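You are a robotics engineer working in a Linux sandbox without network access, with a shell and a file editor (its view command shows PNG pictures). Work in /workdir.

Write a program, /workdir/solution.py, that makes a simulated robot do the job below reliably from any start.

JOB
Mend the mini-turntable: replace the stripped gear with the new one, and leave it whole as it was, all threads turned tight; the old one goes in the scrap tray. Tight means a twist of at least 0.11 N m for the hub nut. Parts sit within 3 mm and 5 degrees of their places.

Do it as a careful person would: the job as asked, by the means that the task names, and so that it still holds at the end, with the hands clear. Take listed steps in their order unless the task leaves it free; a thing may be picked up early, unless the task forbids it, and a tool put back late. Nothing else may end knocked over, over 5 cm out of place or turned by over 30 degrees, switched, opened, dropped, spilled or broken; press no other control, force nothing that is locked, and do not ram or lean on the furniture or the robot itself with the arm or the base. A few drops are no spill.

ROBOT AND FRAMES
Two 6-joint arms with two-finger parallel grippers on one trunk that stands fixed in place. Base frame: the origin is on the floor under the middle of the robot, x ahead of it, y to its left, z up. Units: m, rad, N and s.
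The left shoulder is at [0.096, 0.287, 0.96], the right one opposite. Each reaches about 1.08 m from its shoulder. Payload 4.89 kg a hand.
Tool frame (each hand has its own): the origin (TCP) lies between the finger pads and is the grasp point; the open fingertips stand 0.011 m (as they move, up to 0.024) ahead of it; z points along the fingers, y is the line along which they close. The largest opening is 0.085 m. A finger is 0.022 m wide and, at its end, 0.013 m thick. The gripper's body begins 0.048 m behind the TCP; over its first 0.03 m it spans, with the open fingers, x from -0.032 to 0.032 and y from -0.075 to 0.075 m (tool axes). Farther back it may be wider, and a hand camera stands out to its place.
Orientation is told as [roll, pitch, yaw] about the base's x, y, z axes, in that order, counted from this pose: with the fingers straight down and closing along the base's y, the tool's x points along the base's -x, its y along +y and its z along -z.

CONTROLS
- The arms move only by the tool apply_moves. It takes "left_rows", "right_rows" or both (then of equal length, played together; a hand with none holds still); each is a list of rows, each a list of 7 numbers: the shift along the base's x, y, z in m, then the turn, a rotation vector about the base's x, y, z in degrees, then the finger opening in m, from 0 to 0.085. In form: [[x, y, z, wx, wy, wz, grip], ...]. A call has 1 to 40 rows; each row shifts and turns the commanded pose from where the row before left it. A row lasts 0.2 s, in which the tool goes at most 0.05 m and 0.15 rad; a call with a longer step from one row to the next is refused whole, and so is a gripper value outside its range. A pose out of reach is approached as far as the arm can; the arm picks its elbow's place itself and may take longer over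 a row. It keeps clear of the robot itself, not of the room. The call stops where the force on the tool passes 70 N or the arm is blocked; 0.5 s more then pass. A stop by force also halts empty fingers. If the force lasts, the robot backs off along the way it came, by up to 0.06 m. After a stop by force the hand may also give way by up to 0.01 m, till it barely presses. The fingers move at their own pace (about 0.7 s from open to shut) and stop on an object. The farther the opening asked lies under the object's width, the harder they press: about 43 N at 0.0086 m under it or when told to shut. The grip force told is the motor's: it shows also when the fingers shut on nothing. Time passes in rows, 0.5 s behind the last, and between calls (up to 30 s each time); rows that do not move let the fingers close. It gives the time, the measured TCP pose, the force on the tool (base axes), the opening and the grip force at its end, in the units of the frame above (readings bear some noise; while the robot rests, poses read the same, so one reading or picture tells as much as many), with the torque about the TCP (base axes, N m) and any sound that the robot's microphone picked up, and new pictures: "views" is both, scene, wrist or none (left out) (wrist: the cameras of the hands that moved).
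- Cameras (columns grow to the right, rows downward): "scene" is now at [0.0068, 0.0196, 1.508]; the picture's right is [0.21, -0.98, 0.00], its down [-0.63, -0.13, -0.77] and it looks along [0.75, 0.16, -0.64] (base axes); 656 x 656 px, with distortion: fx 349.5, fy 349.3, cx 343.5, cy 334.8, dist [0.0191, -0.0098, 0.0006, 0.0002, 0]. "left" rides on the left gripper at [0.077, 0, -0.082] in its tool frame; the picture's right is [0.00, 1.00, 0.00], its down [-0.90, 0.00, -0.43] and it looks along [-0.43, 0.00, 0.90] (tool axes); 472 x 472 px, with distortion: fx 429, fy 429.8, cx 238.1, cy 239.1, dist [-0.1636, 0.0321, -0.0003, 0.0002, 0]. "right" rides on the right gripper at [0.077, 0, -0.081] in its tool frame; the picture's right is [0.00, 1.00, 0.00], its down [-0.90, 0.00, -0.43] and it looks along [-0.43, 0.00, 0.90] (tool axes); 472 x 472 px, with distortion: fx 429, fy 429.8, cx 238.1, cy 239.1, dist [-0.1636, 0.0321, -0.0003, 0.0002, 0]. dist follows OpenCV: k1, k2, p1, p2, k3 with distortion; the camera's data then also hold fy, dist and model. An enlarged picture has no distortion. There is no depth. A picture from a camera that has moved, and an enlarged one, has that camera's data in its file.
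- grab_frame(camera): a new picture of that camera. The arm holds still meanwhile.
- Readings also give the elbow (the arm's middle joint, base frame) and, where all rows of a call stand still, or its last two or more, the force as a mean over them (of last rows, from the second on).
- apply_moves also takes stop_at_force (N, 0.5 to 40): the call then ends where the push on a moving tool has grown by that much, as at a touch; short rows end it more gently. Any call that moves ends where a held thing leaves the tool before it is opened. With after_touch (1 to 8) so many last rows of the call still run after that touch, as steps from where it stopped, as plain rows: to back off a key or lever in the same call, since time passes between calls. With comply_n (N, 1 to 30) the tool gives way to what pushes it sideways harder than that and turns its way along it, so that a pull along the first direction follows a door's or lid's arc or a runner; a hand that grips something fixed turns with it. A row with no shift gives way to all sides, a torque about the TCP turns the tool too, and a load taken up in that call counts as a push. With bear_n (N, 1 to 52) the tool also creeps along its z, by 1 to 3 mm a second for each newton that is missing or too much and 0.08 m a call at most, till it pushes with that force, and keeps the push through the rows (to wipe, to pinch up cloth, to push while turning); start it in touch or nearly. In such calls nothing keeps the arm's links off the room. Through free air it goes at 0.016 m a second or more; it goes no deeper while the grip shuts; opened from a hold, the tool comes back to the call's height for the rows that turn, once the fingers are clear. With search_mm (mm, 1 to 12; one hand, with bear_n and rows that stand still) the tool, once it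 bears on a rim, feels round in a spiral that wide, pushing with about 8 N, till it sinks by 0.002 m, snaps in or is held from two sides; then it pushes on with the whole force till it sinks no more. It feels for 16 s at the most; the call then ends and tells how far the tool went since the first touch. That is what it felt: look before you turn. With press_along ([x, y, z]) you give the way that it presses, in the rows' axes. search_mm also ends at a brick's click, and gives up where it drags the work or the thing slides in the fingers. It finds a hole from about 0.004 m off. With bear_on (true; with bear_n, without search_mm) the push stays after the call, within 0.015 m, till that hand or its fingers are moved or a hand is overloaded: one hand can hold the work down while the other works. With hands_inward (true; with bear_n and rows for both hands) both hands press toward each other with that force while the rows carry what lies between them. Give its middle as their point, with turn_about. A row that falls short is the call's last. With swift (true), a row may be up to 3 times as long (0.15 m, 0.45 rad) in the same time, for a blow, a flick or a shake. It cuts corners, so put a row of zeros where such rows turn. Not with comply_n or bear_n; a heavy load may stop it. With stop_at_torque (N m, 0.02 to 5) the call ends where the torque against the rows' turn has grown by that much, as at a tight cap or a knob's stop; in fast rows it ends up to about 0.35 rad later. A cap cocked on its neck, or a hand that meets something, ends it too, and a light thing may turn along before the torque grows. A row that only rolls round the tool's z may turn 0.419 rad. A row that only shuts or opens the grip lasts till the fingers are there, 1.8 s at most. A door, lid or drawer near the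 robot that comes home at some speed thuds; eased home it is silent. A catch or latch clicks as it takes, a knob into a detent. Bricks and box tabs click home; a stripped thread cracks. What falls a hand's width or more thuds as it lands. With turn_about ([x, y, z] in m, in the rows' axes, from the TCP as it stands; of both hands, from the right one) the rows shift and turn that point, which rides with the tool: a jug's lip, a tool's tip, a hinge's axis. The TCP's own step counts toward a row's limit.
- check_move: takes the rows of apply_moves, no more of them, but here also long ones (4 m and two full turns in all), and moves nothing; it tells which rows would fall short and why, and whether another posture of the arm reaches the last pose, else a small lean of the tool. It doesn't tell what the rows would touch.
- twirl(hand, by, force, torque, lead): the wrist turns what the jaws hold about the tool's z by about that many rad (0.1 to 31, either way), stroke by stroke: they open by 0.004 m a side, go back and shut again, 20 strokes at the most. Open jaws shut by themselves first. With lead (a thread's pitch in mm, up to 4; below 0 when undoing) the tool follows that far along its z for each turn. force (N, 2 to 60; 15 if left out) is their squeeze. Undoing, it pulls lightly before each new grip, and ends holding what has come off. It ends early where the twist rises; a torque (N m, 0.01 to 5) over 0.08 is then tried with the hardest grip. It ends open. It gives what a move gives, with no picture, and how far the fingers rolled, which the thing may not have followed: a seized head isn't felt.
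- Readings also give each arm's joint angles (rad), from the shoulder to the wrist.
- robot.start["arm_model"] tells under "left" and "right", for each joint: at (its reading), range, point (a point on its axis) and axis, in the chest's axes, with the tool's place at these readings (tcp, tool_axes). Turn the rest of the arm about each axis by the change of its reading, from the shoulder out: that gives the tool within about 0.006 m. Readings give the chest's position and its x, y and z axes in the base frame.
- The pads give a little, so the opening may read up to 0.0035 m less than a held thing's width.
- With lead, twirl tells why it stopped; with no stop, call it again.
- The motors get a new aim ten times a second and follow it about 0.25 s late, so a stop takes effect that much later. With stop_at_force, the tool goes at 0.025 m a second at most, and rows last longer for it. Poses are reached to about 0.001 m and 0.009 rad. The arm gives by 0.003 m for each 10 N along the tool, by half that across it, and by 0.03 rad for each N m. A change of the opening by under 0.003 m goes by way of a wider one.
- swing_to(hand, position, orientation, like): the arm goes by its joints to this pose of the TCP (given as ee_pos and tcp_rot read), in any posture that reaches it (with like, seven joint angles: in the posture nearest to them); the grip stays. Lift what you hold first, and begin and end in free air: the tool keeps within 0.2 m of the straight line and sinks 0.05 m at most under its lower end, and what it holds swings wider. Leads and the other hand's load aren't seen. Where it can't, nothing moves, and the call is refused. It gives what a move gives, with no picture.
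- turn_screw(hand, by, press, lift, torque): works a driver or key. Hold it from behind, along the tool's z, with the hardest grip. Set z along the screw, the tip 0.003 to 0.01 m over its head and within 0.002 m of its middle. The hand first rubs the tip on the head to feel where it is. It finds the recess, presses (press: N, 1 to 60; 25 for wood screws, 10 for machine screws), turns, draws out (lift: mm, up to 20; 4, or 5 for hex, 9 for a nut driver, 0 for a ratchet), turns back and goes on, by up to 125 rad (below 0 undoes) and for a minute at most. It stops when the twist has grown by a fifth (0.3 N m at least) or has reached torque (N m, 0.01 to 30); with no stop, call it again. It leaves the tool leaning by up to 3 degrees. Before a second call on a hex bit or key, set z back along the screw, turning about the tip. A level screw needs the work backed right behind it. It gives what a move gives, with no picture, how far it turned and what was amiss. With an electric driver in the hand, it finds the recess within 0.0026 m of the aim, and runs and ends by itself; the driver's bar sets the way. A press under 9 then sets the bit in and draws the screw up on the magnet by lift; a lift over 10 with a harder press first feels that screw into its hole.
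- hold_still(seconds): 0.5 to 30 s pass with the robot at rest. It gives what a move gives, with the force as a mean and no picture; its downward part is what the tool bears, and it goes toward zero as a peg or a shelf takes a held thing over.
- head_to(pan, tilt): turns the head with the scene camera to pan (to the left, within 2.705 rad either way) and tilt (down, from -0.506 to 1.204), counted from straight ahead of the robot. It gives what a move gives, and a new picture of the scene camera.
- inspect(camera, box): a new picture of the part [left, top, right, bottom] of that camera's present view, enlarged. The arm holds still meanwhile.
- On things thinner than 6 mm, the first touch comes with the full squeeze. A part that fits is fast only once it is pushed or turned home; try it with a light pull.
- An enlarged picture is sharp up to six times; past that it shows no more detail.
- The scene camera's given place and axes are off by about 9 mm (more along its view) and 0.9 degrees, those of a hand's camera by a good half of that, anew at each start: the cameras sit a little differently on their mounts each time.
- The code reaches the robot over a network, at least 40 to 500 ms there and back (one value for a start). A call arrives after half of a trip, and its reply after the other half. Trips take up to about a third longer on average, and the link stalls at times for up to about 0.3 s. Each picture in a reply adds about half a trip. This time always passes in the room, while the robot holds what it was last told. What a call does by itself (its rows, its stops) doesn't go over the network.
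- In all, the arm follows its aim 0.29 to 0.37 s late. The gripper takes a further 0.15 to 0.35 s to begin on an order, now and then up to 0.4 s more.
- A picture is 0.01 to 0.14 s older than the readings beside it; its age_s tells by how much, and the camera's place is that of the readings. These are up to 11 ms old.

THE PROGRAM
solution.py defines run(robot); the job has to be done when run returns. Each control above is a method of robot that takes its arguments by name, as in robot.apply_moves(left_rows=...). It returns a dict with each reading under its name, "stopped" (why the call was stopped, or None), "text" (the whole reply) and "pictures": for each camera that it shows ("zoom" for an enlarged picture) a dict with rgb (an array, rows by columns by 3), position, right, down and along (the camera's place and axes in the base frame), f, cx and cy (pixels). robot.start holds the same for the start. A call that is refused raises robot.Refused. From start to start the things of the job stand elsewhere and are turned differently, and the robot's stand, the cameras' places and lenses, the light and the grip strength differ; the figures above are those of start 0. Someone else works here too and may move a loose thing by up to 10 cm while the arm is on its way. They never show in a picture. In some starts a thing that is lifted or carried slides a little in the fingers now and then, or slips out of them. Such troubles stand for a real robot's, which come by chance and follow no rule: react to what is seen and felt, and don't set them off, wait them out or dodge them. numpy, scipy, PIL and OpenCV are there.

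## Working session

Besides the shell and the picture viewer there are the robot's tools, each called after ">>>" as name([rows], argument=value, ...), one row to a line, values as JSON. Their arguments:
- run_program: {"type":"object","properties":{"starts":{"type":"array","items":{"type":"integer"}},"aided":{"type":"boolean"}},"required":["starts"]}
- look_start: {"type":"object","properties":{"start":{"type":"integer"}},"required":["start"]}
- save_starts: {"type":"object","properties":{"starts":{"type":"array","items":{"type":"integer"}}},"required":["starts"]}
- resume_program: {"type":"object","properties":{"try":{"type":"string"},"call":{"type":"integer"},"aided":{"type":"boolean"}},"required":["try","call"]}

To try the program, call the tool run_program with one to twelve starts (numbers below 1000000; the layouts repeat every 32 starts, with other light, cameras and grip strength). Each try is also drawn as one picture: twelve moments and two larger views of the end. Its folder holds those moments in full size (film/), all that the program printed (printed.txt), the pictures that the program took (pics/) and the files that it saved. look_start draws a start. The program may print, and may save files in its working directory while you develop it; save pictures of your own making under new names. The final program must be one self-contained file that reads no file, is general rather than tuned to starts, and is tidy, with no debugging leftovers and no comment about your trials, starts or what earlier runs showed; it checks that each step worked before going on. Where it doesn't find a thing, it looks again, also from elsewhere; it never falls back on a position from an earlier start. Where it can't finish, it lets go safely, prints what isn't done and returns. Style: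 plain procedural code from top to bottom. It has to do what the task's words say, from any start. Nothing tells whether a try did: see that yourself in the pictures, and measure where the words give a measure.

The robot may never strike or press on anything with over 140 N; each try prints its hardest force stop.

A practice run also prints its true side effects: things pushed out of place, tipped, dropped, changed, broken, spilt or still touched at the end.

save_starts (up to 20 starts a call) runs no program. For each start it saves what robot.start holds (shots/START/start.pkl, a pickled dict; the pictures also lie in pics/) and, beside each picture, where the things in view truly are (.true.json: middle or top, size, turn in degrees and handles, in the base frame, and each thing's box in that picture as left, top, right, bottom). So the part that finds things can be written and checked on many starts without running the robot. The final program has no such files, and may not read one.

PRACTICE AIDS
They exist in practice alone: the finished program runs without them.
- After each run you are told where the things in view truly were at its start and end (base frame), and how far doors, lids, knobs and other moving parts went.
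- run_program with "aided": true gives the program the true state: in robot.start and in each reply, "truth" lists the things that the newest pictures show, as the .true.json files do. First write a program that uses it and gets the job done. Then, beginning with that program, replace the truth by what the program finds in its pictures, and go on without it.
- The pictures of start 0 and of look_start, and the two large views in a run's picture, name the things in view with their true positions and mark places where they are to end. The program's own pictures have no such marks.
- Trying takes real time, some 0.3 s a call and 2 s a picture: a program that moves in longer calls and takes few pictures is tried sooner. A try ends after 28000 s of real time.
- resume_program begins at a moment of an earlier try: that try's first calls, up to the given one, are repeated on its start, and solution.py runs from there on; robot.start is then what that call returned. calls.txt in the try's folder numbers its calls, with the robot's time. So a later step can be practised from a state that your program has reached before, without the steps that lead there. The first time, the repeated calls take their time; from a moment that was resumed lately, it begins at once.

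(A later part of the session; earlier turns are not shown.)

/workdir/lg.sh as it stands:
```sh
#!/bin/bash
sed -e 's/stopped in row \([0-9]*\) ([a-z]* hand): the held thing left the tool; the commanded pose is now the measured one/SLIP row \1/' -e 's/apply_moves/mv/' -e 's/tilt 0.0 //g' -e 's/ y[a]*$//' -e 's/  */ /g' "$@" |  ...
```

```bash
cd /workdir && awk '/confirm tray/{f=1} f' runs/039_start17/log.txt | ./lg.sh | grep -v "any way" | head -92 | cut -c1-150; grep -n -B3 -A3 "did not get hold" runs/039_start4/log.txt | cut -c1-150 | head -20
```

```text
[95 388s] confirm tray True (872.1 147.6 765.1) yaw 46.3 q[0.86] TRUE [0.873, 0.148] foot 0.765 yaw -134.0 tilt 0
[97 392s] confirm new gear True (827.9 3.3 765.1) yaw -87.5 q[0.69] TRUE [0.828, 0.003] foot 0.765 yaw 33.0 tilt 0
[100 399s] shut left (827.6 2.9 801.0) yaw -57.4 tilt 0.1 w 19.9 31.6
[103 411s] mv (568.7 235.6 801.1) yaw -45.2 tilt 0.1 w 19.9 TOUCH [0.3, 0.4, 0.8] aim (568.9 236.1 825.8)
[103 411s] release (568.6 235.6 765.2) yaw -75.2 tilt 0.1 [0.3, 0.4, 0.8]
[107 416s] confirm new gear True (568.7 235.5 765.1) yaw -75.1 q[0.61] TRUE [0.568, 0.236] foot 0.765 yaw 45.0 tilt 0
[109 422s] confirm new gear True (568.2 235.6 765.1) yaw -75.4 q[0.61] TRUE [0.568, 0.236] foot 0.765 yaw 45.0 tilt 0
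[113 430s] shut left (558.3 231.8 799.6) yaw -165.0 tilt 60.3 w 20.1 31.6
[116 443s] mv (558.2 232.4 803.6) yaw 75.2 tilt 26.0 w 20.1 TOUCH [1.3, -0.7, 0.8] aim (558.4 232.5 828.4)
[116 443s] release (566.8 265.1 790.8) yaw 165.0 tilt 86.2 [1.3, -0.7, 0.8]
[119 448s] FALLEN new gear (566.8 265.1 765.1) yaw 165.0 tilt 0.0
[126 463s] found new gear (567.3 249.0 791.8) yaw 24.2 tilt 125.3 TRUE [0.556, 0.243] foot 0.752 yaw 23.0 tilt 123
dev the fingers did not get hold of it
[133 506s] CARRY new gear board
[133 506s] FALLEN new gear (567.3 249.0 791.8) yaw 24.2 tilt 125.3
[140 522s] found new gear (563.9 246.8 790.9) yaw 24.5 tilt 124.6 TRUE [0.552, 0.242] foot 0.752 yaw 24.0 tilt 123
 grip plain on tilt 125
[145 562s] shut left (534.5 233.9 791.2) yaw 24.7 tilt 28.8 w 23.0 31.2
[148 575s] mv (779.4 44.8 816.3) yaw 75.4 tilt 45.8 w 22.9 TOUCH [0.5, 0.1, 1.3] aim (779.4 44.7 841.8)
[148 575s] release (781.3 52.8 785.2) yaw 75.1 tilt 50.1 [0.5, 0.1, 1.3]
[151 580s] FALLEN new gear (781.3 52.8 765.1) yaw 75.1 tilt 0.0
[159 596s] found new gear (783.4 60.1 764.7) yaw -164.8 TRUE [0.784, 0.06] foot 0.765 yaw -105.0 tilt 0
RECOVERED new gear
[161 612s] confirm new gear True (783.4 60.1 764.7) yaw -165.4 q[0.6] TRUE [0.784, 0.06] foot 0.765 yaw -105.0 tilt 0
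[164 618s] shut left (776.0 52.7 797.2) yaw -135.2 tilt 60.2 w 19.7 32.2
[167 630s] mv (776.8 52.5 803.3) yaw 18.3 tilt 25.9 w 19.7 TOUCH [0.2, -0.1, 0.4] aim (776.4 52.9 828.8)
[167 630s] release (806.9 62.4 790.6) yaw -11.6 tilt 86.1 [0.2, -0.1, 0.4]
[170 634s] FALLEN new gear (806.9 62.4 765.1) yaw -11.6 tilt 0.0
[177 648s] found new gear (797.3 54.8 791.9) yaw 20.2 tilt 122.9 TRUE [0.785, 0.05] foot 0.744 yaw 152.0 tilt 122
[181 684s] shut left (787.2 52.3 828.3) yaw 110.3 tilt 0.4 w 11.3 31.8
[184 696s] mv (736.2 105.5 829.1) yaw -17.4 tilt 0.1 w 8.1 TOUCH [0.2, -0.2, 0.9] aim (735.4 106.1 851.8)
WEDGED new gear (74.2 -115.9 25.8) yaw -62.2 tilt 122.9
[187 700s] CARRY new gear board
[187 700s] FALLEN new gear (730.5 94.8 790.9) yaw -107.3 tilt 122.9
[196 716s] found new gear (735.9 111.8 792.4) yaw -109.4 tilt 106.7 TRUE [0.741, 0.126] foot 0.75 yaw 6.0 tilt 104
 grip pinch on tilt 107
[200 750s] shut left (737.5 118.6 828.2) yaw -19.4 tilt 0.2 w 7.9 31.4
[203 759s] mv (782.2 60.6 828.0) yaw -14.8 tilt 0.1 w 7.9 TOUCH [-0.1, 0.7, -0.3] aim (782.7 60.8 852.1)
[203 759s] release (780.8 52.2 792.2) yaw -104.8 tilt 106.7 [-0.1, 0.7, -0.3]
[206 764s] FALLEN new gear (780.8 52.2 765.1) yaw -104.8 tilt 0.0
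[213 777s] found new gear (776.3 75.8 791.6) yaw -119.3 tilt 123.7 TRUE [0.783, 0.087] foot 0.752 yaw 61.0 tilt 123
 grip pinch on tilt 124
new gear: the fingers did not get hold of it; trying again
[220 818s] FALLEN new gear (776.3 75.8 791.6) yaw -119.3 tilt 123.7
[228 832s] found new gear (780.1 82.0 790.3) yaw -120.4 tilt 123.1 TRUE [0.787, 0.093] foot 0.752 yaw 61.0 tilt 123
 grip pinch on tilt 123
new gear: the fingers did not get hold of it; trying again
[235 876s] FALLEN new gear (780.1 82.0 790.3) yaw -120.4 tilt 123.1
[242 889s] found new gear (788.9 102.0 792.5) yaw -113.4 tilt 125.5 TRUE [0.794, 0.113] foot 0.752 yaw 67.0 tilt 123
 grip pinch on tilt 125
new gear: the fingers did not get hold of it; trying again
[249 932s] FALLEN new gear (788.9 102.0 792.5) yaw -113.4 tilt 125.5
[257 947s] found new gear (791.5 106.7 791.6) yaw -114.4 tilt 126.7 TRUE [0.797, 0.118] foot 0.752 yaw 67.0 tilt 123
 grip pinch on tilt 127
[261 985s] shut left (787.5 121.2 825.4) yaw -14.1 tilt 14.1 w 11.5 32.1
[264 994s] mv (781.9 66.0 829.0) yaw -2.2 tilt 0.4 w 8.3 TOUCH [0.5, -0.1, 0.4] aim (782.6 64.6 852.2)
[264 994s] release (780.4 53.0 794.1) yaw -75.0 tilt 127.1 [0.5, -0.1, 0.4]
[267 999s] FALLEN new gear (780.4 53.0 765.1) yaw -75.0 tilt 0.0
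[274 1012s] found new gear (787.5 77.4 791.7) yaw -86.4 tilt 120.1 TRUE [0.788, 0.091] foot 0.744 yaw 46.0 tilt 122
 grip pinch on tilt 120
[278 1051s] shut left (787.2 88.5 827.0) yaw 3.8 tilt 0.3 w 11.8 32.0
[281 1059s] mv (778.4 63.2 829.2) yaw 14.9 tilt 0.2 w 7.9 TOUCH [-0.1, 0.1, 0.8] aim (778.3 63.4 850.6)
[281 1059s] release (780.8 52.1 793.8) yaw -75.1 tilt 119.9 [-0.1, 0.1, 0.8]
[284 1063s] FALLEN new gear (780.8 52.1 765.1) yaw -75.1 tilt 0.0
[291 1077s] found new gear (775.6 74.1 791.9) yaw -75.9 tilt 124.2 TRUE [0.773, 0.087] foot 0.744 yaw 57.0 tilt 122
 grip plain on tilt 124
[297 1116s] shut left (767.8 104.6 791.0) yaw -75.8 tilt 14.1 w 20.2 31.9
[300 1126s] mv (785.4 69.0 815.5) yaw -105.0 tilt 45.9 w 20.2 TOUCH [0.8, 0.0, 0.2] aim (785.5 68.5 839.7)
[300 1126s] release (781.1 53.0 788.7) yaw -105.0 tilt 64.0 [0.8, 0.0, 0.2]
[303 1131s] FALLEN new gear (781.1 53.0 765.1) yaw -105.0 tilt 0.0
[310 1147s] found new gear (778.5 40.5 764.8) yaw -14.5 TRUE [0.778, 0.041] foot 0.765 yaw -75.0 tilt 0
RECOVERED new gear
[312 1164s] confirm nut True (686.5 438.6 765.1) yaw 135.0 q[0.88] TRUE [0.687, 0.439] foot 0.765 yaw -13.0 tilt 0
[316 1172s] shut left (686.0 439.4 791.7) yaw 15.1 tilt 0.1 w 23.7 32.2
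[319 1183s] release (672.0 141.2 765.1) yaw 135.1 tilt 0.1 [-0.3, 0.4, 3.6]
[323 1188s] confirm nut True (672.2 141.1 765.1) yaw 135.1 q[0.92] TRUE [0.672, 0.141] foot 0.765 yaw -14.0 tilt 0
[325 1194s] confirm nut True (672.3 141.6 765.1) yaw 135.1 q[0.91] TRUE [0.672, 0.141] foot 0.765 yaw -14.0 tilt 0
[329 1202s] shut left (664.6 134.3 788.5) yaw -134.9 tilt 60.1 w 23.6 31.7
[332 1214s] release (675.8 153.8 779.0) yaw -28.7 tilt 85.9 [0.7, -0.1, 2.6]
[335 1219s] FALLEN nut (675.8 153.8 765.1) yaw -28.7 tilt 0.0
[342 1234s] found nut (677.9 150.4 777.2) yaw 62.1 tilt 84.4 TRUE [0.675, 0.146] foot 0.762 yaw 151.0 tilt 90
[346 1273s] shut left (674.2 143.9 799.2) yaw 152.3 tilt 0.1 w 14.1 31.9
[349 1286s] mv (604.0 309.5 799.1) yaw -43.9 tilt 0.2 w 14.1 TOUCH [0.5, 0.8, 0.6] aim (604.5 309.2 823.6)
WEDGED nut (-166.7 -59.8 11.7) yaw -89.2 tilt 84.4
[352 1290s] CARRY nut board
[352 1290s] FALLEN nut (599.9 304.9 776.8) yaw -134.2 tilt 84.4
[359 1304s] found nut (599.2 306.4 777.1) yaw -135.5 tilt 85.9 TRUE [0.604, 0.31] foot 0.763 yaw -44.0 tilt 90
 grip pinch on tilt 86
[363 1341s] shut left (604.7 310.8 797.6) yaw -45.3 w 13.7 31.6
[366 1349s] mv (593.3 229.8 797.5) yaw -44.9 tilt 0.1 w 13.7 TOUCH [0.2, 0.2, 0.0] aim (592.5 230.1 821.9)
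[366 1349s] release (587.8 225.4 777.0) yaw -134.9 tilt 85.8 [0.2, 0.2, 0.0]
[369 1353s] FALLEN nut (587.8 225.4 765.1) yaw -134.9 tilt 0.0
53-   any way (467.5 -265.9 765.2) yaw 73.6 tilt 40.2 0.09 
54-   any way (460.1 -267.3 791.7) yaw 178.2 tilt 123.6 0.93 
55-[120 441s] found new gear (460.1 -267.3 791.7) yaw 141.8 tilt 123.6  TRUE [0.47, -0.275] foot 0.745 yaw -176.0 tilt 122
56:dev the fingers did not get hold of it
57-[127 480s] CARRY new gear board
58-[127 480s] FALLEN new gear (460.1 -267.3 791.7) yaw 141.8 tilt 123.6
59-   any way (471.2 -278.1 785.2) yaw 85.7 tilt 52.0 0.07 
```

```bash
cd /workdir && wc -l src/*.py && cat build.sh && ls
```

```text
  513 src/1_see.py
  208 src/2_arm.py
  934 src/3_job.py
   61 src/9_dev.py
 1716 total
#!/bin/bash
cd /workdir
if [ "$1" = final ]; then cat src/1_see.py src/2_arm.py src/3_job.py > solution.py
else cat src/1_see.py src/2_arm.py src/3_job.py src/9_dev.py $1 > solution.py; fi
python3 -m py_compile solution.py && wc -l solution.py
__pycache__
_tail.py
build.sh
check_run.py
geo.py
lastcams.py
lg.sh
lib.py
lint.py
m1.py
m2.py
m3.py
m4.py
m5.py
m_1027.png
m_1043.png
m_1055.png
m_5016.png
m_a.png
m_end.png
m_inner.png
m_nut.png
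m_tray.png
mkresume.py
mont.py
par0.json
pics
r_probe.py
r_tail.py
runs
shots
solution.py
solution_v028.py
solution_v034.py
solution_v035.py
src
src_bak1
src_bak2
src_bak3
src_bak4
src_bak5
src_bak6
start0
stat_ins.py
stat_q.py
t2.py
t_12.py
t_12b.py
t_12c.py
t_board.py
t_cal.py
t_col.py
t_common.py
t_expo.py
t_fall.py
t_fall2.py
t_fall3.py
t_fall4.py
t_false.py
t_hand.py
t_held.py
t_hsv.py
t_neck.py
t_nut2.py
t_nut3.py
t_nut4.py
t_nut5.py
t_nut6.py
t_nut7.py
t_nutflip.py
t_off.py
t_over.py
t_plan.py
t_sat.py
t_scene.py
t_stress.py
t_survey.py
t_tg.py
t_v.py
t_wrist.py
v
x_centre.py
x_drop.py
x_ins.py
x_play.py
x_topple.py
x_wedge.py
x_yaw.py
```

```bash
cd /workdir && cat src/3_job.py
```

```text
# ---------------------------------------------------------------------------
# Looking
# ---------------------------------------------------------------------------

SURE, LIKELY, FAINT = 0.42, 0.33, 0.25  # qualities of a match from near, from afar and on the spindle
NUT_STANDS = 0.68  # higher, since a nut on its side also looks much like a standing one
BENCH_HEIGHT = 0.765  # only a first guess: the hand's camera measures the board's level
SPINDLE_TIP = 0.084
PILOT = 0.006  # how much higher the nut rests when it is off its thread
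TRAY_FLOOR = 0.004
TOOTH = np.radians(15)

# Views for the camera's calibration: turn and lean of the hand, distance, and shift to the side.
CALIBRATION_VIEWS = [(0, 0, 0.23, 0), (0, -0.25, 0.22, 0.05), (0, 0.3, 0.22, -0.05), (1.3, 0, 0.21, 0),
                     (2.4, 0.1, 0.21, 0.03), (-1.3, -0.2, 0.22, -0.03), (-1.3, 0.3, 0.22, 0.04)]

SEARCH_VIEWS = [(0, -0.2), (1.3, -0.1), (-1.3, 0.1)]  # turn and lean of the hand

# The parts that can topple, with the range of the tilt at which they then lie.
TOPPLING = {"nut": (1.47, 1.67), "old gear": (TOPPLED, np.pi), "new gear": (TOPPLED, np.pi)}


def look(job):
    """A view through the camera of the hand at work, without the fingers."""
    hand = job["hand"]
    picture = command(job, "grab_frame", camera=hand)["pictures"][hand]
    view = make_view(picture, hand_pose(job) @ job["cameras"][hand])
    return covered(view, [transform(hand_pose(job), corners) for corners in finger_solids(reading(job, "grip_width"))])


def solids_round(job, height, *left_out):
    """The solids of the known things that stand higher than this."""
    solids = [transform(pose, corners) for name, pose in job["things"].items() if name not in left_out
              for corners in SHAPES[name]["solids"]]
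    return [corners for corners in solids if corners[:, 2].max() > height]


def unhidden(job, view, name, pose):
    """The view without what stands higher than the thing."""
    return covered(view, solids_round(job, pose[2, 3] + top_of(name) + 0.001, name))


def look_at(job, target, turn=0.0, lean=0.0, distance=0.23, aside=0.0):
    """Aim the hand's camera at a place and look; a far place is seen more from the side."""
    hand = job["hand"]
    place = offset(*target[:3, 3], yaw=bearing(job, hand, target))
    aimed = offset(yaw=turn) @ offset(pitch=lean) @ offset(0.077 - 0.36 * distance, aside, 0.93 * distance - 0.082)
    for slant in np.arange(0, 1.0, 0.1):
        pose = place @ offset(pitch=-slant) @ aimed
        lowest = transform(pose, hand_points(WIDE_OPEN))[:, 2].min()
        pose = raised(pose, max(0, job["level"] + TRAVEL_HEIGHT - 0.012 - lowest))
        if can_reach(job, hand, pose):
            travel_to(job, pose)
            return look(job)
    return None


def calibrate(job, shape, guess, middle):
    """Find how the camera of the hand at work sits, from views of one thing. Gives the thing's pose."""
    set_grip(job, WIDE_OPEN)
    for turn_all in (0, 0.5):
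        views, seeds = [], []
        for turn, lean, distance, aside in CALIBRATION_VIEWS:
            view = look_at(job, raised(guess, middle), turn - turn_all, lean, distance, aside)
            if view is None:
                continue
            seed, score = match_wide(view, shape, guess, 0.03 if seeds else 0.12, rise=0.012)
            if score > SURE:
                seed = seed @ offset(yaw=wrapped(yaw_of(seed) - yaw_of(guess), shape["period"] or 7)
                                     + yaw_of(guess) - yaw_of(seed))
                guess = guess if seeds else seed
                views.append(view)
                seeds.append(seed)
        if len(views) >= 5:
            pose, mount, miss = fit(views, shape, guess, [0.03, 0.03, 0.03, 0, 0, 0.1 * bool(shape["period"])],
                                    (3, 4, 3, 2, 2), [0.007] * 3 + [0.015] * 3, seeds)
            if miss < 0.7:
                job["cameras"][job["hand"]] = job["cameras"][job["hand"]] @ mount
                job["calibrated"].append(job["hand"])
                return pose
    raise RuntimeError(f"the {job['hand']} hand's camera could not be calibrated")


def find_board(job):
    """The rough pose of the turntable's frame, from the first clear look of the scene camera, or else its best."""
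    pan, tilt = job["readings"]["head pan, tilt"]
    matches = []
    for attempt, aside in enumerate((0, 0, 0.5, -0.5, 1.0, -1.0)):
        if attempt == 1:
            use_hand(job, "right")
            park(job)
        picture = command(job, "head_to", pan=pan + aside, tilt=tilt)["pictures"]["scene"]
        view = make_view(picture, camera_pose(picture))
        pose, _ = match_wide(view, SHAPES["turntable"], offset(0.7, 0.6 * np.sin(pan + aside), BENCH_HEIGHT), 0.6)
        matches += [match_near(view, SHAPES["board"], pose @ offset(yaw=quarter * np.pi / 2), 0.006, 0.1)
                    for quarter in range(4)]
        pose, score = max(matches, key=lambda pair: pair[1])
        if score > 0.55:
            break
    if score < LIKELY:
        raise RuntimeError("the turntable was not found")
    return pose


def survey(job):
    """Find the turntable, choose the main hand, calibrate its camera and find the gear and the tray."""
    rough = find_board(job)
    job["level"] = rough[2, 3]
    job["main"], helper = sorted(HANDS, key=lambda hand: apart(arm_root(job, hand), rough))
    take_up(job, helper)
    use_hand(job, job["main"])
    axis = calibrate(job, SHAPES["top"], rough, 0.06)
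    job["level"] = axis[2, 3]
    things = job["things"]
    things.update({name: raised(axis, SEATS[name]) for name in ("nut", "platter")})
    for turn in (0, 0.8, -0.8):
        view = look_at(job, raised(axis, 0.02), turn, distance=0.3)
        frame, score = match_near(unhidden(job, view, "frame", axis), SHAPES["frame"], axis) if view else (axis, 0)
        if score > SURE:
            break
    else:
        raise RuntimeError("the turntable's frame was not found")
    things["frame"] = frame
    things["base"] = offset(*axis[:3, 3], yaw=yaw_of(frame))
    things.update({name: raised(things["base"], SEATS[name]) for name in STACK})
    search(job, ["new gear", "tray"], frame @ offset(x=0.2))


def on_spindle(job, pose):
    return apart(pose, job["things"]["base"]) < 0.005 and tilt_of(pose) < 0.07


def match_on_spindle(job, view, name, yaw):
    """A part's pose on the spindle, seated or not, and the match's quality."""
    base, shape = job["things"]["base"], SHAPES[name]
    seat = offset(*base[:3, 3], yaw=yaw) @ offset(z=SEATS[name])
    view = unhidden(job, view, name, raised(seat, 0.008))
    poses = grid(raised(seat, 0.008), z=(0.008, 0.001), yaw=(shape["period"] / 2, np.radians(2.5)))
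    pose = fit([view], shape, ranked(view, shape["edges"], poses, 1.5)[0],
               [0.0001, 0.0001, 0.002, 0, 0, 0.1 * bool(shape["period"])], (3, 2, 2))[0]
    if pose[2, 3] < seat[2, 3] + 0.003:
        return match_near(view, shape, raised(pose, seat[2, 3] - pose[2, 3]), 0.002, 0.05)
    return pose, quality(view, shape, pose)


def match_on_bench(job, view, name, near):
    """The pose of a loose thing that stands on the board, and the match's quality."""
    frame = job["things"]["frame"]
    centre = offset(*near[:2, 3], job["level"], yaw=yaw_of(frame))

    def on_board(poses):
        local = transform(np.linalg.inv(frame), poses[:, :3, 3])
        return (gaps(local, [solid(BOARD_OUTLINE, 0, 0)]) < 0.005) & (abs(local[:, :2]).max(axis=1) > 0.09)

    return match_wide(view, SHAPES[name], centre, 0.26, allowed=on_board)


def search(job, names, near):
    """Look for things that stand on the board: round a place, and then all over it."""
    use_hand(job, job["main"])
    set_grip(job, WIDE_OPEN)
    frame = job["things"]["frame"]
    places = [(offset(*near[:2, 3], job["level"]), 0, 0.34)]
    places += [(frame @ offset(x, -0.02), 0, 0.34) for x in (0.22, 0, -0.22)]
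    places += [(frame @ offset(x, y), turn, 0.27) for y, turn in ((-0.09, 0.9), (0.05, -0.9))
               for x in (-0.25, -0.09, 0.09, 0.25)]
    missing = list(names)
    for place, turn, distance in places:
        view = look_at(job, place, turn, distance=distance)
        for name in list(missing) if view else []:
            pose, score = match_on_bench(job, view, name, place)
            if score >= LIKELY:
                job["things"][name] = pose
                missing.remove(name)
        if not missing:
            return
    raise RuntimeError("not found: " + ", ".join(missing))


def lies_flat(job, pose):
    return tilt_of(pose) < 0.06 and abs(pose[2, 3] - job["level"]) < 0.002


def top_of(name):
    return SHAPES[name]["edges"][:, 2].max()


def shows_neck(views, nut):
    near = grid(nut, x=(0.001, 0.0005), y=(0.001, 0.0005))
    return np.median([likeness(view, edge_field(view, 0.8), NUT_NECK, near).max() for view in views]) > 0.55


def match_lost(job, views, name, centre):
    """The pose of a part that may lie in any way near a place, or None."""
    shape = SHAPES[name]
    masks = [silhouette(view, job["colours"].get(name, shape["colour"])) for view in views]
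    step = max(0.003, radius_of(shape) / 8)
    places = grid(centre, x=(0.12, step), y=(0.12, step), z=(0.048, step))
    pose, score = match_fallen(views, masks, shape, places, (0, TOPPLED))
    if name in TOPPLING:
        outline = outline_fit(views, masks, shape, pose[None])[0]
        if score < (NUT_STANDS if name == "nut" else LIKELY) or outline < 0.6:
            pose, score = match_fallen(views, masks, shape, places, TOPPLING[name])
            score *= score > 0.72
    if name == "nut" and tilt_of(pose) < TOPPLED and shows_neck(views, pose):
        pose = pose @ offset(z=top_of(name), pitch=np.pi)
    points = transform(pose, part_points(name))
    hovers = min(gaps(points, solids_round(job, job["level"])).min(), points[:, 2].min() - job["level"])
    return pose if score >= LIKELY and hovers < 0.008 else None


def search_lost(job, name):
    """Look for a part from three sides: round the place where it was lost, then all over the bench."""
    use_hand(job, job["main"])
    set_grip(job, WIDE_OPEN)
    lost_at, frame = job["lost at"], job["things"]["frame"]
    places = [frame @ offset(x, y) for x in (-0.4, -0.2, 0, 0.2, 0.4) for y in (-0.1, 0.12)]
    places = [lost_at] + sorted(places, key=lambda place: apart(place, lost_at))
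    for turn_all, near in [(turn, place) for turn in (0, 0.6) for place in places]:
        centre = offset(*near[:2, 3], job["level"] + 0.035)
        views = [look_at(job, centre, turn + turn_all, lean, 0.27) for turn, lean in SEARCH_VIEWS]
        views = [view for view in views if view]
        pose = match_lost(job, views, name, centre) if len(views) > 1 else None
        if pose is None:
            continue
        if tilt_of(pose) > TOPPLED:
            heading = np.arctan2(-pose[1, 2], -pose[0, 2])
            pose = offset(*pose[:3, 3], yaw=heading) @ offset(pitch=-tilt_of(pose))
        elif not SHAPES[name]["period"]:
            pose = pose @ offset(yaw=yaw_of(lost_at) - yaw_of(pose))
        if lies_flat(job, pose) or on_spindle(job, pose):
            pose = offset(*pose[:3, 3], yaw=yaw_of(pose))
        job["things"][name] = pose
        return
    raise RuntimeError(f"the {name} is lost")


def forget(job, name):
    job["lost at"] = job["things"].pop(name)


def confirm(job, name, view):
    """Bring a thing's pose up to date from a view; a thing that is not there is forgotten."""
    expected, shape = job["things"][name], SHAPES[name]
    if on_spindle(job, expected):
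        if name != "platter":
            check_axis(job, view)
        pose, score = match_on_spindle(job, view, name, yaw_of(expected))
    else:
        pose, score = match_near(unhidden(job, view, name, expected), shape, expected, 0.006, np.pi / 6)
    if score < (FAINT if on_spindle(job, pose) else NUT_STANDS if name == "nut" else SURE):
        forget(job, name)
        raise RuntimeError(f"the {name} is not where it was expected")
    if shape["period"]:
        turned = yaw_of(pose) - yaw_of(expected)
        pose = pose @ offset(yaw=wrapped(turned, shape["period"]) - turned)
    if name in TOPPLING and job["hand"] == job["main"]:
        job["colours"].setdefault(name, colour_at(view, shape, pose))
    job["things"][name] = pose


def check_hold(job, view):
    """Measure how the held part sits in the fingers. Gives whether it sits as it was taken."""
    shape, tool, hold = SHAPES[job["held"]], hand_pose(job), job["hold"]
    pose, score = match_near(view, shape, tool @ hold, 0.002, 0)
    pads = tool @ offset(z=-0.015)
    slides = grid(pads, x=(0.014, 0.0008), z=(0.01, 0.001), pitch=(0.5, 0.05)) @ np.linalg.inv(pads) @ tool @ hold
    slid = ranked(view, open_edges(view, shape, tool @ hold), slides, 1.5)[0]
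    slid = fit([view], shape, slid, [0.002, 0.002, 0.002, 0.05, 0.05, 0], (3, 2, 2))[0]
    if quality(view, shape, slid) > max(score + 0.15, LIKELY):
        job["hold"] = np.linalg.inv(tool) @ slid
        return False
    if score < LIKELY:
        return False
    job["hold"] = np.linalg.inv(tool) @ pose
    return apart(pose, tool @ hold) < 0.0015


def check_axis(job, view):
    """Measure the spindle's place anew, since the base has some play in its frame."""
    things, name = job["things"], job["held"]
    guide = "platter" if "platter" in things and on_spindle(job, things["platter"]) else "base"
    held = [transform(hand_pose(job) @ job["hold"], corners) for corners in SHAPES[name]["solids"]] if name else []
    view = covered(unhidden(job, view, guide, things[guide]), held)
    pose, score = match_near(view, SHAPES[guide], things[guide], 0.003)
    if score > 0.55 and name != "platter":
        things["base"][:2, 3] = pose[:2, 3]


# ---------------------------------------------------------------------------
# Choosing grips and places
# ---------------------------------------------------------------------------

STACK = ("nut", "platter", "ring", "bridge", "old gear")
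ALL_ROUND = np.radians(sorted(range(-150, 181, 30), key=abs))
LEANS = (0, 0.2, -0.2, 0.4, 0.6, 0.75)  # of the hand, its camera going up
LEAN_LIMITS = (-0.45, 0.8)  # past these the camera or the wrist comes too near the bench

# width: between the pads. opening: to come down with. height: of the TCP over the part's foot.
# headings: of the hand on the part. fits: the turns at which the part fits its seat.
# tries: turns to try, in degrees, where it does not go down. spot: where on the board it is best laid.
GEAR_GRIP = dict(width=0.020, opening=0.040, height=0.036, headings=np.radians(range(30, 360, 60)),
                 fits=np.radians([0, 60, -60, 120, -120, 180]), tries=[0, 3, -3, 6, -6], spot=(0, -0.13))
GRIPS = {
    "nut": dict(width=0.024, opening=0.040, height=0.026, headings=ALL_ROUND, fits=ALL_ROUND,
                tries=[0, 0], spot=(-0.2, 0.095)),
    "platter": dict(width=0.040, opening=0.060, height=0.030, headings=ALL_ROUND, fits=GEAR_GRIP["fits"],
< truncated lines 310-563 >
...ck([hand_points(job["width"]), transform(job["hold"], part_points(job["held"]))])
    points = transform(tool, points)
    rise = job["level"] + OVER_BOARD - points[:, 2].min()
    for corners in solids_round(job, job["level"]):
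        near = gaps(points - [0, 0, 1], [corners]) < BESIDE_THINGS
        if near.any():
            rise = max(rise, corners[:, 2].max() + OVER_THINGS - points[near, 2].min())
    return rise


def lift(job):
    """Lift the held part off the spindle, or off whatever it lies on."""
    rise = carrying_rise(job, job["aim"])
    if rise > 0.003 and feel_to(job, raised(job["aim"], rise), 12) > 0.005:
        raise RuntimeError("it is held down")


def carry_over(job, tool):
    """Carry the held part to above a pose of the hand, low, so that it cannot fall far."""
    for leg in legs_to(job, raised(tool, carrying_rise(job, tool))):
        way = [job["aim"]] + way_to(job, leg, 0.015)
        least = np.array([pose[2, 3] + carrying_rise(job, pose) for pose in way])
        rows_apart = abs(np.arange(len(way)) - np.arange(len(way))[:, None])
        heights = (least - 0.025 * rows_apart).max(axis=1)
        way = [raised(pose, height - pose[2, 3]) for pose, height in zip(way, heights)]
        stopped = follow(job, way_to(job, way[0], 0.025) + way[1:])
        if stopped:
            raise RuntimeError(stopped)


def release(job):
    """Open the fingers and note the part where the hand has put it."""
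    name, part = job["held"], hand_pose(job) @ job["hold"]
    height = part[2, 3] if on_spindle(job, part) else job["level"] + TRAY_FLOOR * in_tray(job, name, part)
    job["things"][name] = offset(*part[:2, 3], height, yaw=yaw_of(part))
    job["held"] = None
    set_grip(job, GRIPS[name]["opening"])


def seat_part(job, seat):
    """Slide the held part down the spindle. Where it sticks, feel round in a spiral, then try it turned."""
    grip = np.linalg.inv(job["hold"])
    height = (seat @ grip)[2, 3]
    over = job["level"] + SPINDLE_TIP + 0.005 - seat[2, 3]
    for turn in np.radians(GRIPS[job["held"]]["tries"]):
        go_to(job, seat @ offset(z=over, yaw=turn) @ grip, 0.001)
        if feel_to(job, seat @ offset(z=-0.002, yaw=turn) @ grip, TOUCH, 0.002) == 0:
            return
        while hand_pose(job)[2, 3] > height + 0.002:
            before = hand_pose(job)[2, 3]
            follow(job, [job["aim"]], bear_n=8, search_mm=3)
            job["aim"] = hand_pose(job)
            if job["aim"][2, 3] > before - 0.0015:
                break
            seat = offset(*(job["aim"] @ job["hold"] - seat)[:2, 3]) @ seat
        else:
            return
        over = job["aim"][2, 3] - height + 0.005
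        go_to(job, seat @ offset(z=over, yaw=turn) @ grip)
    raise RuntimeError("it does not go down to its seat")


def set_down(job, goal):
    """Lower the held part until it stands on the board or in the tray."""
    short = feel_to(job, raised(goal, -0.002) @ np.linalg.inv(job["hold"]), TOUCH, 0.003)
    if short > 0.015:
        job["blocked"].append(transform(goal, SHAPES[job["held"]]["solids"][0]))
        raise RuntimeError("something is in its way")


def lay(job, destination):
    """Bring the held part to the spindle, the tray or the board, let go and look at it.

    A part that was found toppled may settle in any way, so it is to be looked for afresh.
    """
    name = job["held"]
    lift(job)
    goals = goals_for(job, name, destination)
    goal = choose_goal(job, job["hand"], name, job["hold"], goals, hand_pose(job))
    if goal is None:
        raise RuntimeError(f"it cannot be brought to the {destination}")
    carry_over(job, goal @ np.linalg.inv(job["hold"]))
    if destination == "spindle":
        view = look(job)
        if not check_hold(job, view):
            raise RuntimeError("it has slid in the fingers")
        check_axis(job, view)
        seat_part(job, offset(*(job["things"]["base"] - goal)[:2, 3]) @ goal)
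    else:
        set_down(job, goal)
    release(job)
    back_away(job)
    if job["toppled"]:
        forget(job, name)
        return
    view = look(job)
    confirm(job, name, view)
    if destination == "tray":
        confirm(job, "tray", view)


def let_go(job):
    """After a mishap: lay a held part on the board, open the fingers and lift the hand."""
    try:
        if job["held"]:
            lay(job, "board")
    except RuntimeError as trouble:
        print("While laying it on the board:", trouble)
        if job["held"]:
            feel_to(job, raised(job["aim"], job["level"] - job["aim"][2, 3]), TOUCH)
            release(job)
    set_grip(job, max(0.04, min(WIDE_OPEN, reading(job, "grip_width") + 0.012)))
    back_away(job)


def lies_at(job, name, part, destination):
    if destination == "spindle":
        return on_spindle(job, part) and part[2, 3] < job["level"] + SEATS[name] + PILOT * (name == "nut") + 0.0025
    if destination == "tray":
        return in_tray(job, name, part)
    return lies_flat(job, part)


def pick_up(job, name, destination):
    """Take a part. Gives where this grip can bring it: the destination, or else the board."""
    part = job["things"][name]
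    choice = None if lies_askew(job, part) else choose_grip(job, name, destination)
    if choice is None:
        destination, choice = "board", choose_grip(job, name, "board")
    if choice is None:
        missed(job, name, "no hand can get at it")
    hand, grip = choice
    use_hand(job, hand)
    if hand not in job["calibrated"] and lies_flat(job, part):
        job["things"][name] = calibrate(job, SHAPES[name], part, 0.015)
    come_down_on(job, name, grip)
    shut_on(job, name, grip)
    return destination


def locate(job, name):
    """A part's pose. If it is not known, or the tray's is not, it is looked for."""
    if "tray" not in job["things"]:
        search(job, ["tray"], job["lost at"])
    if name not in job["things"]:
        search_lost(job, name)
    return job["things"][name]


def carry(job, name, destination):
    """Bring a part to the spindle, the tray or the board, and see that it is there."""
    for _ in range(15):
        if not job["held"] and lies_at(job, name, locate(job, name), destination):
            return
        try:
            lay(job, destination if job["held"] else pick_up(job, name, destination))
        except RuntimeError as trouble:
            print(f"{name}: {trouble}; trying again")
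            let_go(job)
    raise RuntimeError(f"the {name} could not be brought to the {destination}")


# ---------------------------------------------------------------------------
# Turning the platter and the hub nut
# ---------------------------------------------------------------------------

SOCKET_PLAY = np.radians(4.5)  # of the platter on the gear's hub, to either side
PITCH = 0.001
TIGHT = 0.16  # N m, safely over the 0.11 asked for


def reach_round(job, name):
    """Bring the main hand's open fingers round the platter's hub or the nut on the spindle."""
    part = locate(job, name)
    use_hand(job, job["main"])
    come_down_on(job, name, offset(z=GRIPS[name]["height"], yaw=bearing(job, job["hand"], part) - yaw_of(part)))


def turn_platter(job, by, **options):
    """Turn the hand slowly about the platter's axis. Gives why that was stopped, or None."""
    platter = job["things"]["platter"]
    grip = np.linalg.inv(platter) @ job["aim"]
    turns = np.linspace(0, by, int(abs(by) / 0.012) + 2)[1:]
    return follow(job, [platter @ offset(yaw=turn) @ grip for turn in turns], **options)


def centre_platter(job):
    """Feel for both ends of the platter's play, since no picture shows its turn, and leave it midway.

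    On the way back it goes past the middle, to bring the gear to the middle of its own play.
    """
    reach_round(job, "platter")
    set_grip(job, 0)
    if not holding(job, GRIPS["platter"]["width"]):
        raise RuntimeError("the fingers did not get hold of the platter")
    ends = []
    for way in (1, -1):
        if not turn_platter(job, way * np.radians(22), stop_at_torque=0.1):
            raise RuntimeError("the platter does not engage the gear")
        ends.append(yaw_of(hand_pose(job)))
        turn_platter(job, -way * SOCKET_PLAY)
    turn_platter(job, wrapped(ends[0] - ends[1]) / 2)
    turn_platter(job, -SOCKET_PLAY)
    set_grip(job, GRIPS["platter"]["opening"])
    back_away(job)


def turn_nut(job, by, rise, **options):
    """Twirl the nut, which stands so far over its seat. Gives why that stopped and the nut's travel."""
    nut = job["things"]["nut"]
    height = job["level"] + SEATS["nut"] + np.clip(rise, 0, PILOT) + GRIPS["nut"]["height"]
    go_to(job, offset(*nut[:2, 3], height, yaw=bearing(job, job["hand"], nut)), 0.0015)
    lead = float(1000 * PITCH * np.sign(by))
    reply = command(job, "twirl", hand=job["hand"], by=by, force=30, lead=lead, **options)
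    job["grip"], job["aim"] = GRIPS["nut"]["opening"], hand_pose(job)
    return str(reply["stopped"]), abs(reply["fingers rolled"]) * PITCH / (2 * np.pi)


def screw_off(job):
    """Undo the hub nut until it comes off its thread; it is then held."""
    reach_round(job, "nut")
    rise, grip = 0.0, offset(z=GRIPS["nut"]["height"])
    for _ in range(6):
        why, travel = turn_nut(job, -14, rise)
        rise += travel
        if "come off" in why:
            job["things"]["nut"] = hand_pose(job) @ np.linalg.inv(grip)
            shut_on(job, "nut", grip)
            return
    raise RuntimeError("it does not come off")


def screw_on(job):
    """Screw the hub nut down until its twist rises. Gives whether it is then tight and down on the platter."""
    reach_round(job, "nut")
    rise, tight = PILOT, False
    for _ in range(6):
        why, travel = turn_nut(job, 14, rise, torque=TIGHT)
        rise, tight = rise - travel, "torque asked for" in why
        if tight:
            break
    back_away(job)
    confirm(job, "nut", look(job))
    return tight and job["things"]["nut"][2, 3] < job["level"] + SEATS["nut"] + 0.002


def undo_nut(job):
    for _ in range(4):
        nut = locate(job, "nut")
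        try:
            if on_spindle(job, nut):
                screw_off(job)
            return
        except RuntimeError as trouble:
            print(f"nut: {trouble}; trying again")
            let_go(job)
    raise RuntimeError("the hub nut could not be undone")


def fasten_nut(job):
    """Set the nut on the spindle, centre the platter under it and screw the nut tight."""
    for _ in range(4):
        carry(job, "nut", "spindle")
        try:
            centre_platter(job)
            if screw_on(job):
                return
            print("nut: it did not get tight on the platter; starting it afresh")
            screw_off(job)
        except RuntimeError as trouble:
            print(f"nut: {trouble}; trying again")
            let_go(job)
    raise RuntimeError("the hub nut could not be tightened")


# ---------------------------------------------------------------------------
# The job
# ---------------------------------------------------------------------------


def new_job(robot):
    chest = offset(*robot.start["chest position"])
    chest[:3, :3] = np.array(robot.start["chest axes"]).T
    job = {
        "robot": robot, "readings": dict(robot.start), "arms": robot.start["arm_model"], "chest": chest,
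        "main": None,           # the hand that works on the turntable
        "tray hand": None,      # the hand that laid the old gear in the tray
        "hand": None,           # the hand at work,
        "aim": None,            # the pose that it was last sent to,
        "grip": None,           # the opening last asked of it,
        "held": None,           # the name of the part in it,
        "hold": None,           # that part's pose in the hand's frame,
        "width": None,          # its width between the pads,
        "toppled": False,       # and whether it was found toppled
        "cameras": {},          # each hand's camera in the hand's frame
        "calibrated": [],       # the hands for which that has been measured
        "level": BENCH_HEIGHT,  # of the board's top
        "things": {},           # their poses as last seen
        "colours": {},          # of the small parts in this light
        "homes": {},            # where the parts belong on the spindle
        "lost at": None,        # the last known pose of a thing that is missing
        "blocked": [],          # solids on the board where a part could not be set down
        "misses": [],           # poses of the hand at which a grip failed
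    }
    for hand in HANDS:
        take_up(job, hand)
        job["cameras"][hand] = np.linalg.inv(hand_pose(job)) @ camera_pose(robot.start["pictures"][hand])
    return job


def take_apart(job):
    job["homes"]["nut"] = job["things"]["nut"]
    undo_nut(job)
    for name in ("nut", "platter", "ring", "bridge"):
        carry(job, name, "board")


def scrap_old_gear(job):
    carry(job, "old gear", "tray")
    job["tray hand"] = job["hand"]


def put_together(job):
    """The new gear's teeth go in line with the frame, and the platter's socket follows the gear's hub."""
    things, homes = job["things"], job["homes"]
    old_turn = yaw_of(homes["old gear"])
    homes["new gear"] = offset(yaw=old_turn - wrapped(old_turn - yaw_of(things["frame"]), TOOTH))
    carry(job, "new gear", "spindle")
    homes["platter"] = homes["platter"] @ offset(yaw=wrapped(yaw_of(things["new gear"]) - old_turn, np.pi / 3))
    for name in ("bridge", "ring", "platter"):
        carry(job, name, "spindle")


def check_scrap(job):
    """See that the old gear still lies in the tray, and put it back if not."""
    use_hand(job, job["tray hand"])
    set_grip(job, WIDE_OPEN)
    view = look_at(job, job["things"]["old gear"])
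    for name in ("tray", "old gear") if view else ():
        try:
            confirm(job, name, view)
        except RuntimeError as trouble:
            print(f"{name}: {trouble}; looking again")
    carry(job, "old gear", "tray")


STEPS = [
    ("finding the turntable, the new gear and the tray", survey),
    ("taking the turntable apart", take_apart),
    ("laying the stripped gear in the scrap tray", scrap_old_gear),
    ("putting the turntable together with the new gear", put_together),
    ("tightening the hub nut", fasten_nut),
    ("a last look at the scrap tray", check_scrap),
]


def run(robot):
    job = new_job(robot)
    for number, (_, step) in enumerate(STEPS):
        try:
            step(job)
        except RuntimeError as trouble:
            print(f"Stopped: {trouble}.")
            print("Not done:", "; ".join(task for task, _ in STEPS[number:]))
            break
    else:
        print("Done: the new gear is in, the hub nut is tight and the stripped gear lies in the scrap tray.")
    for step in (let_go, park):
        try:
            step(job)
        except RuntimeError as trouble:
            print(f"While taking the hand away: {trouble}.")
```

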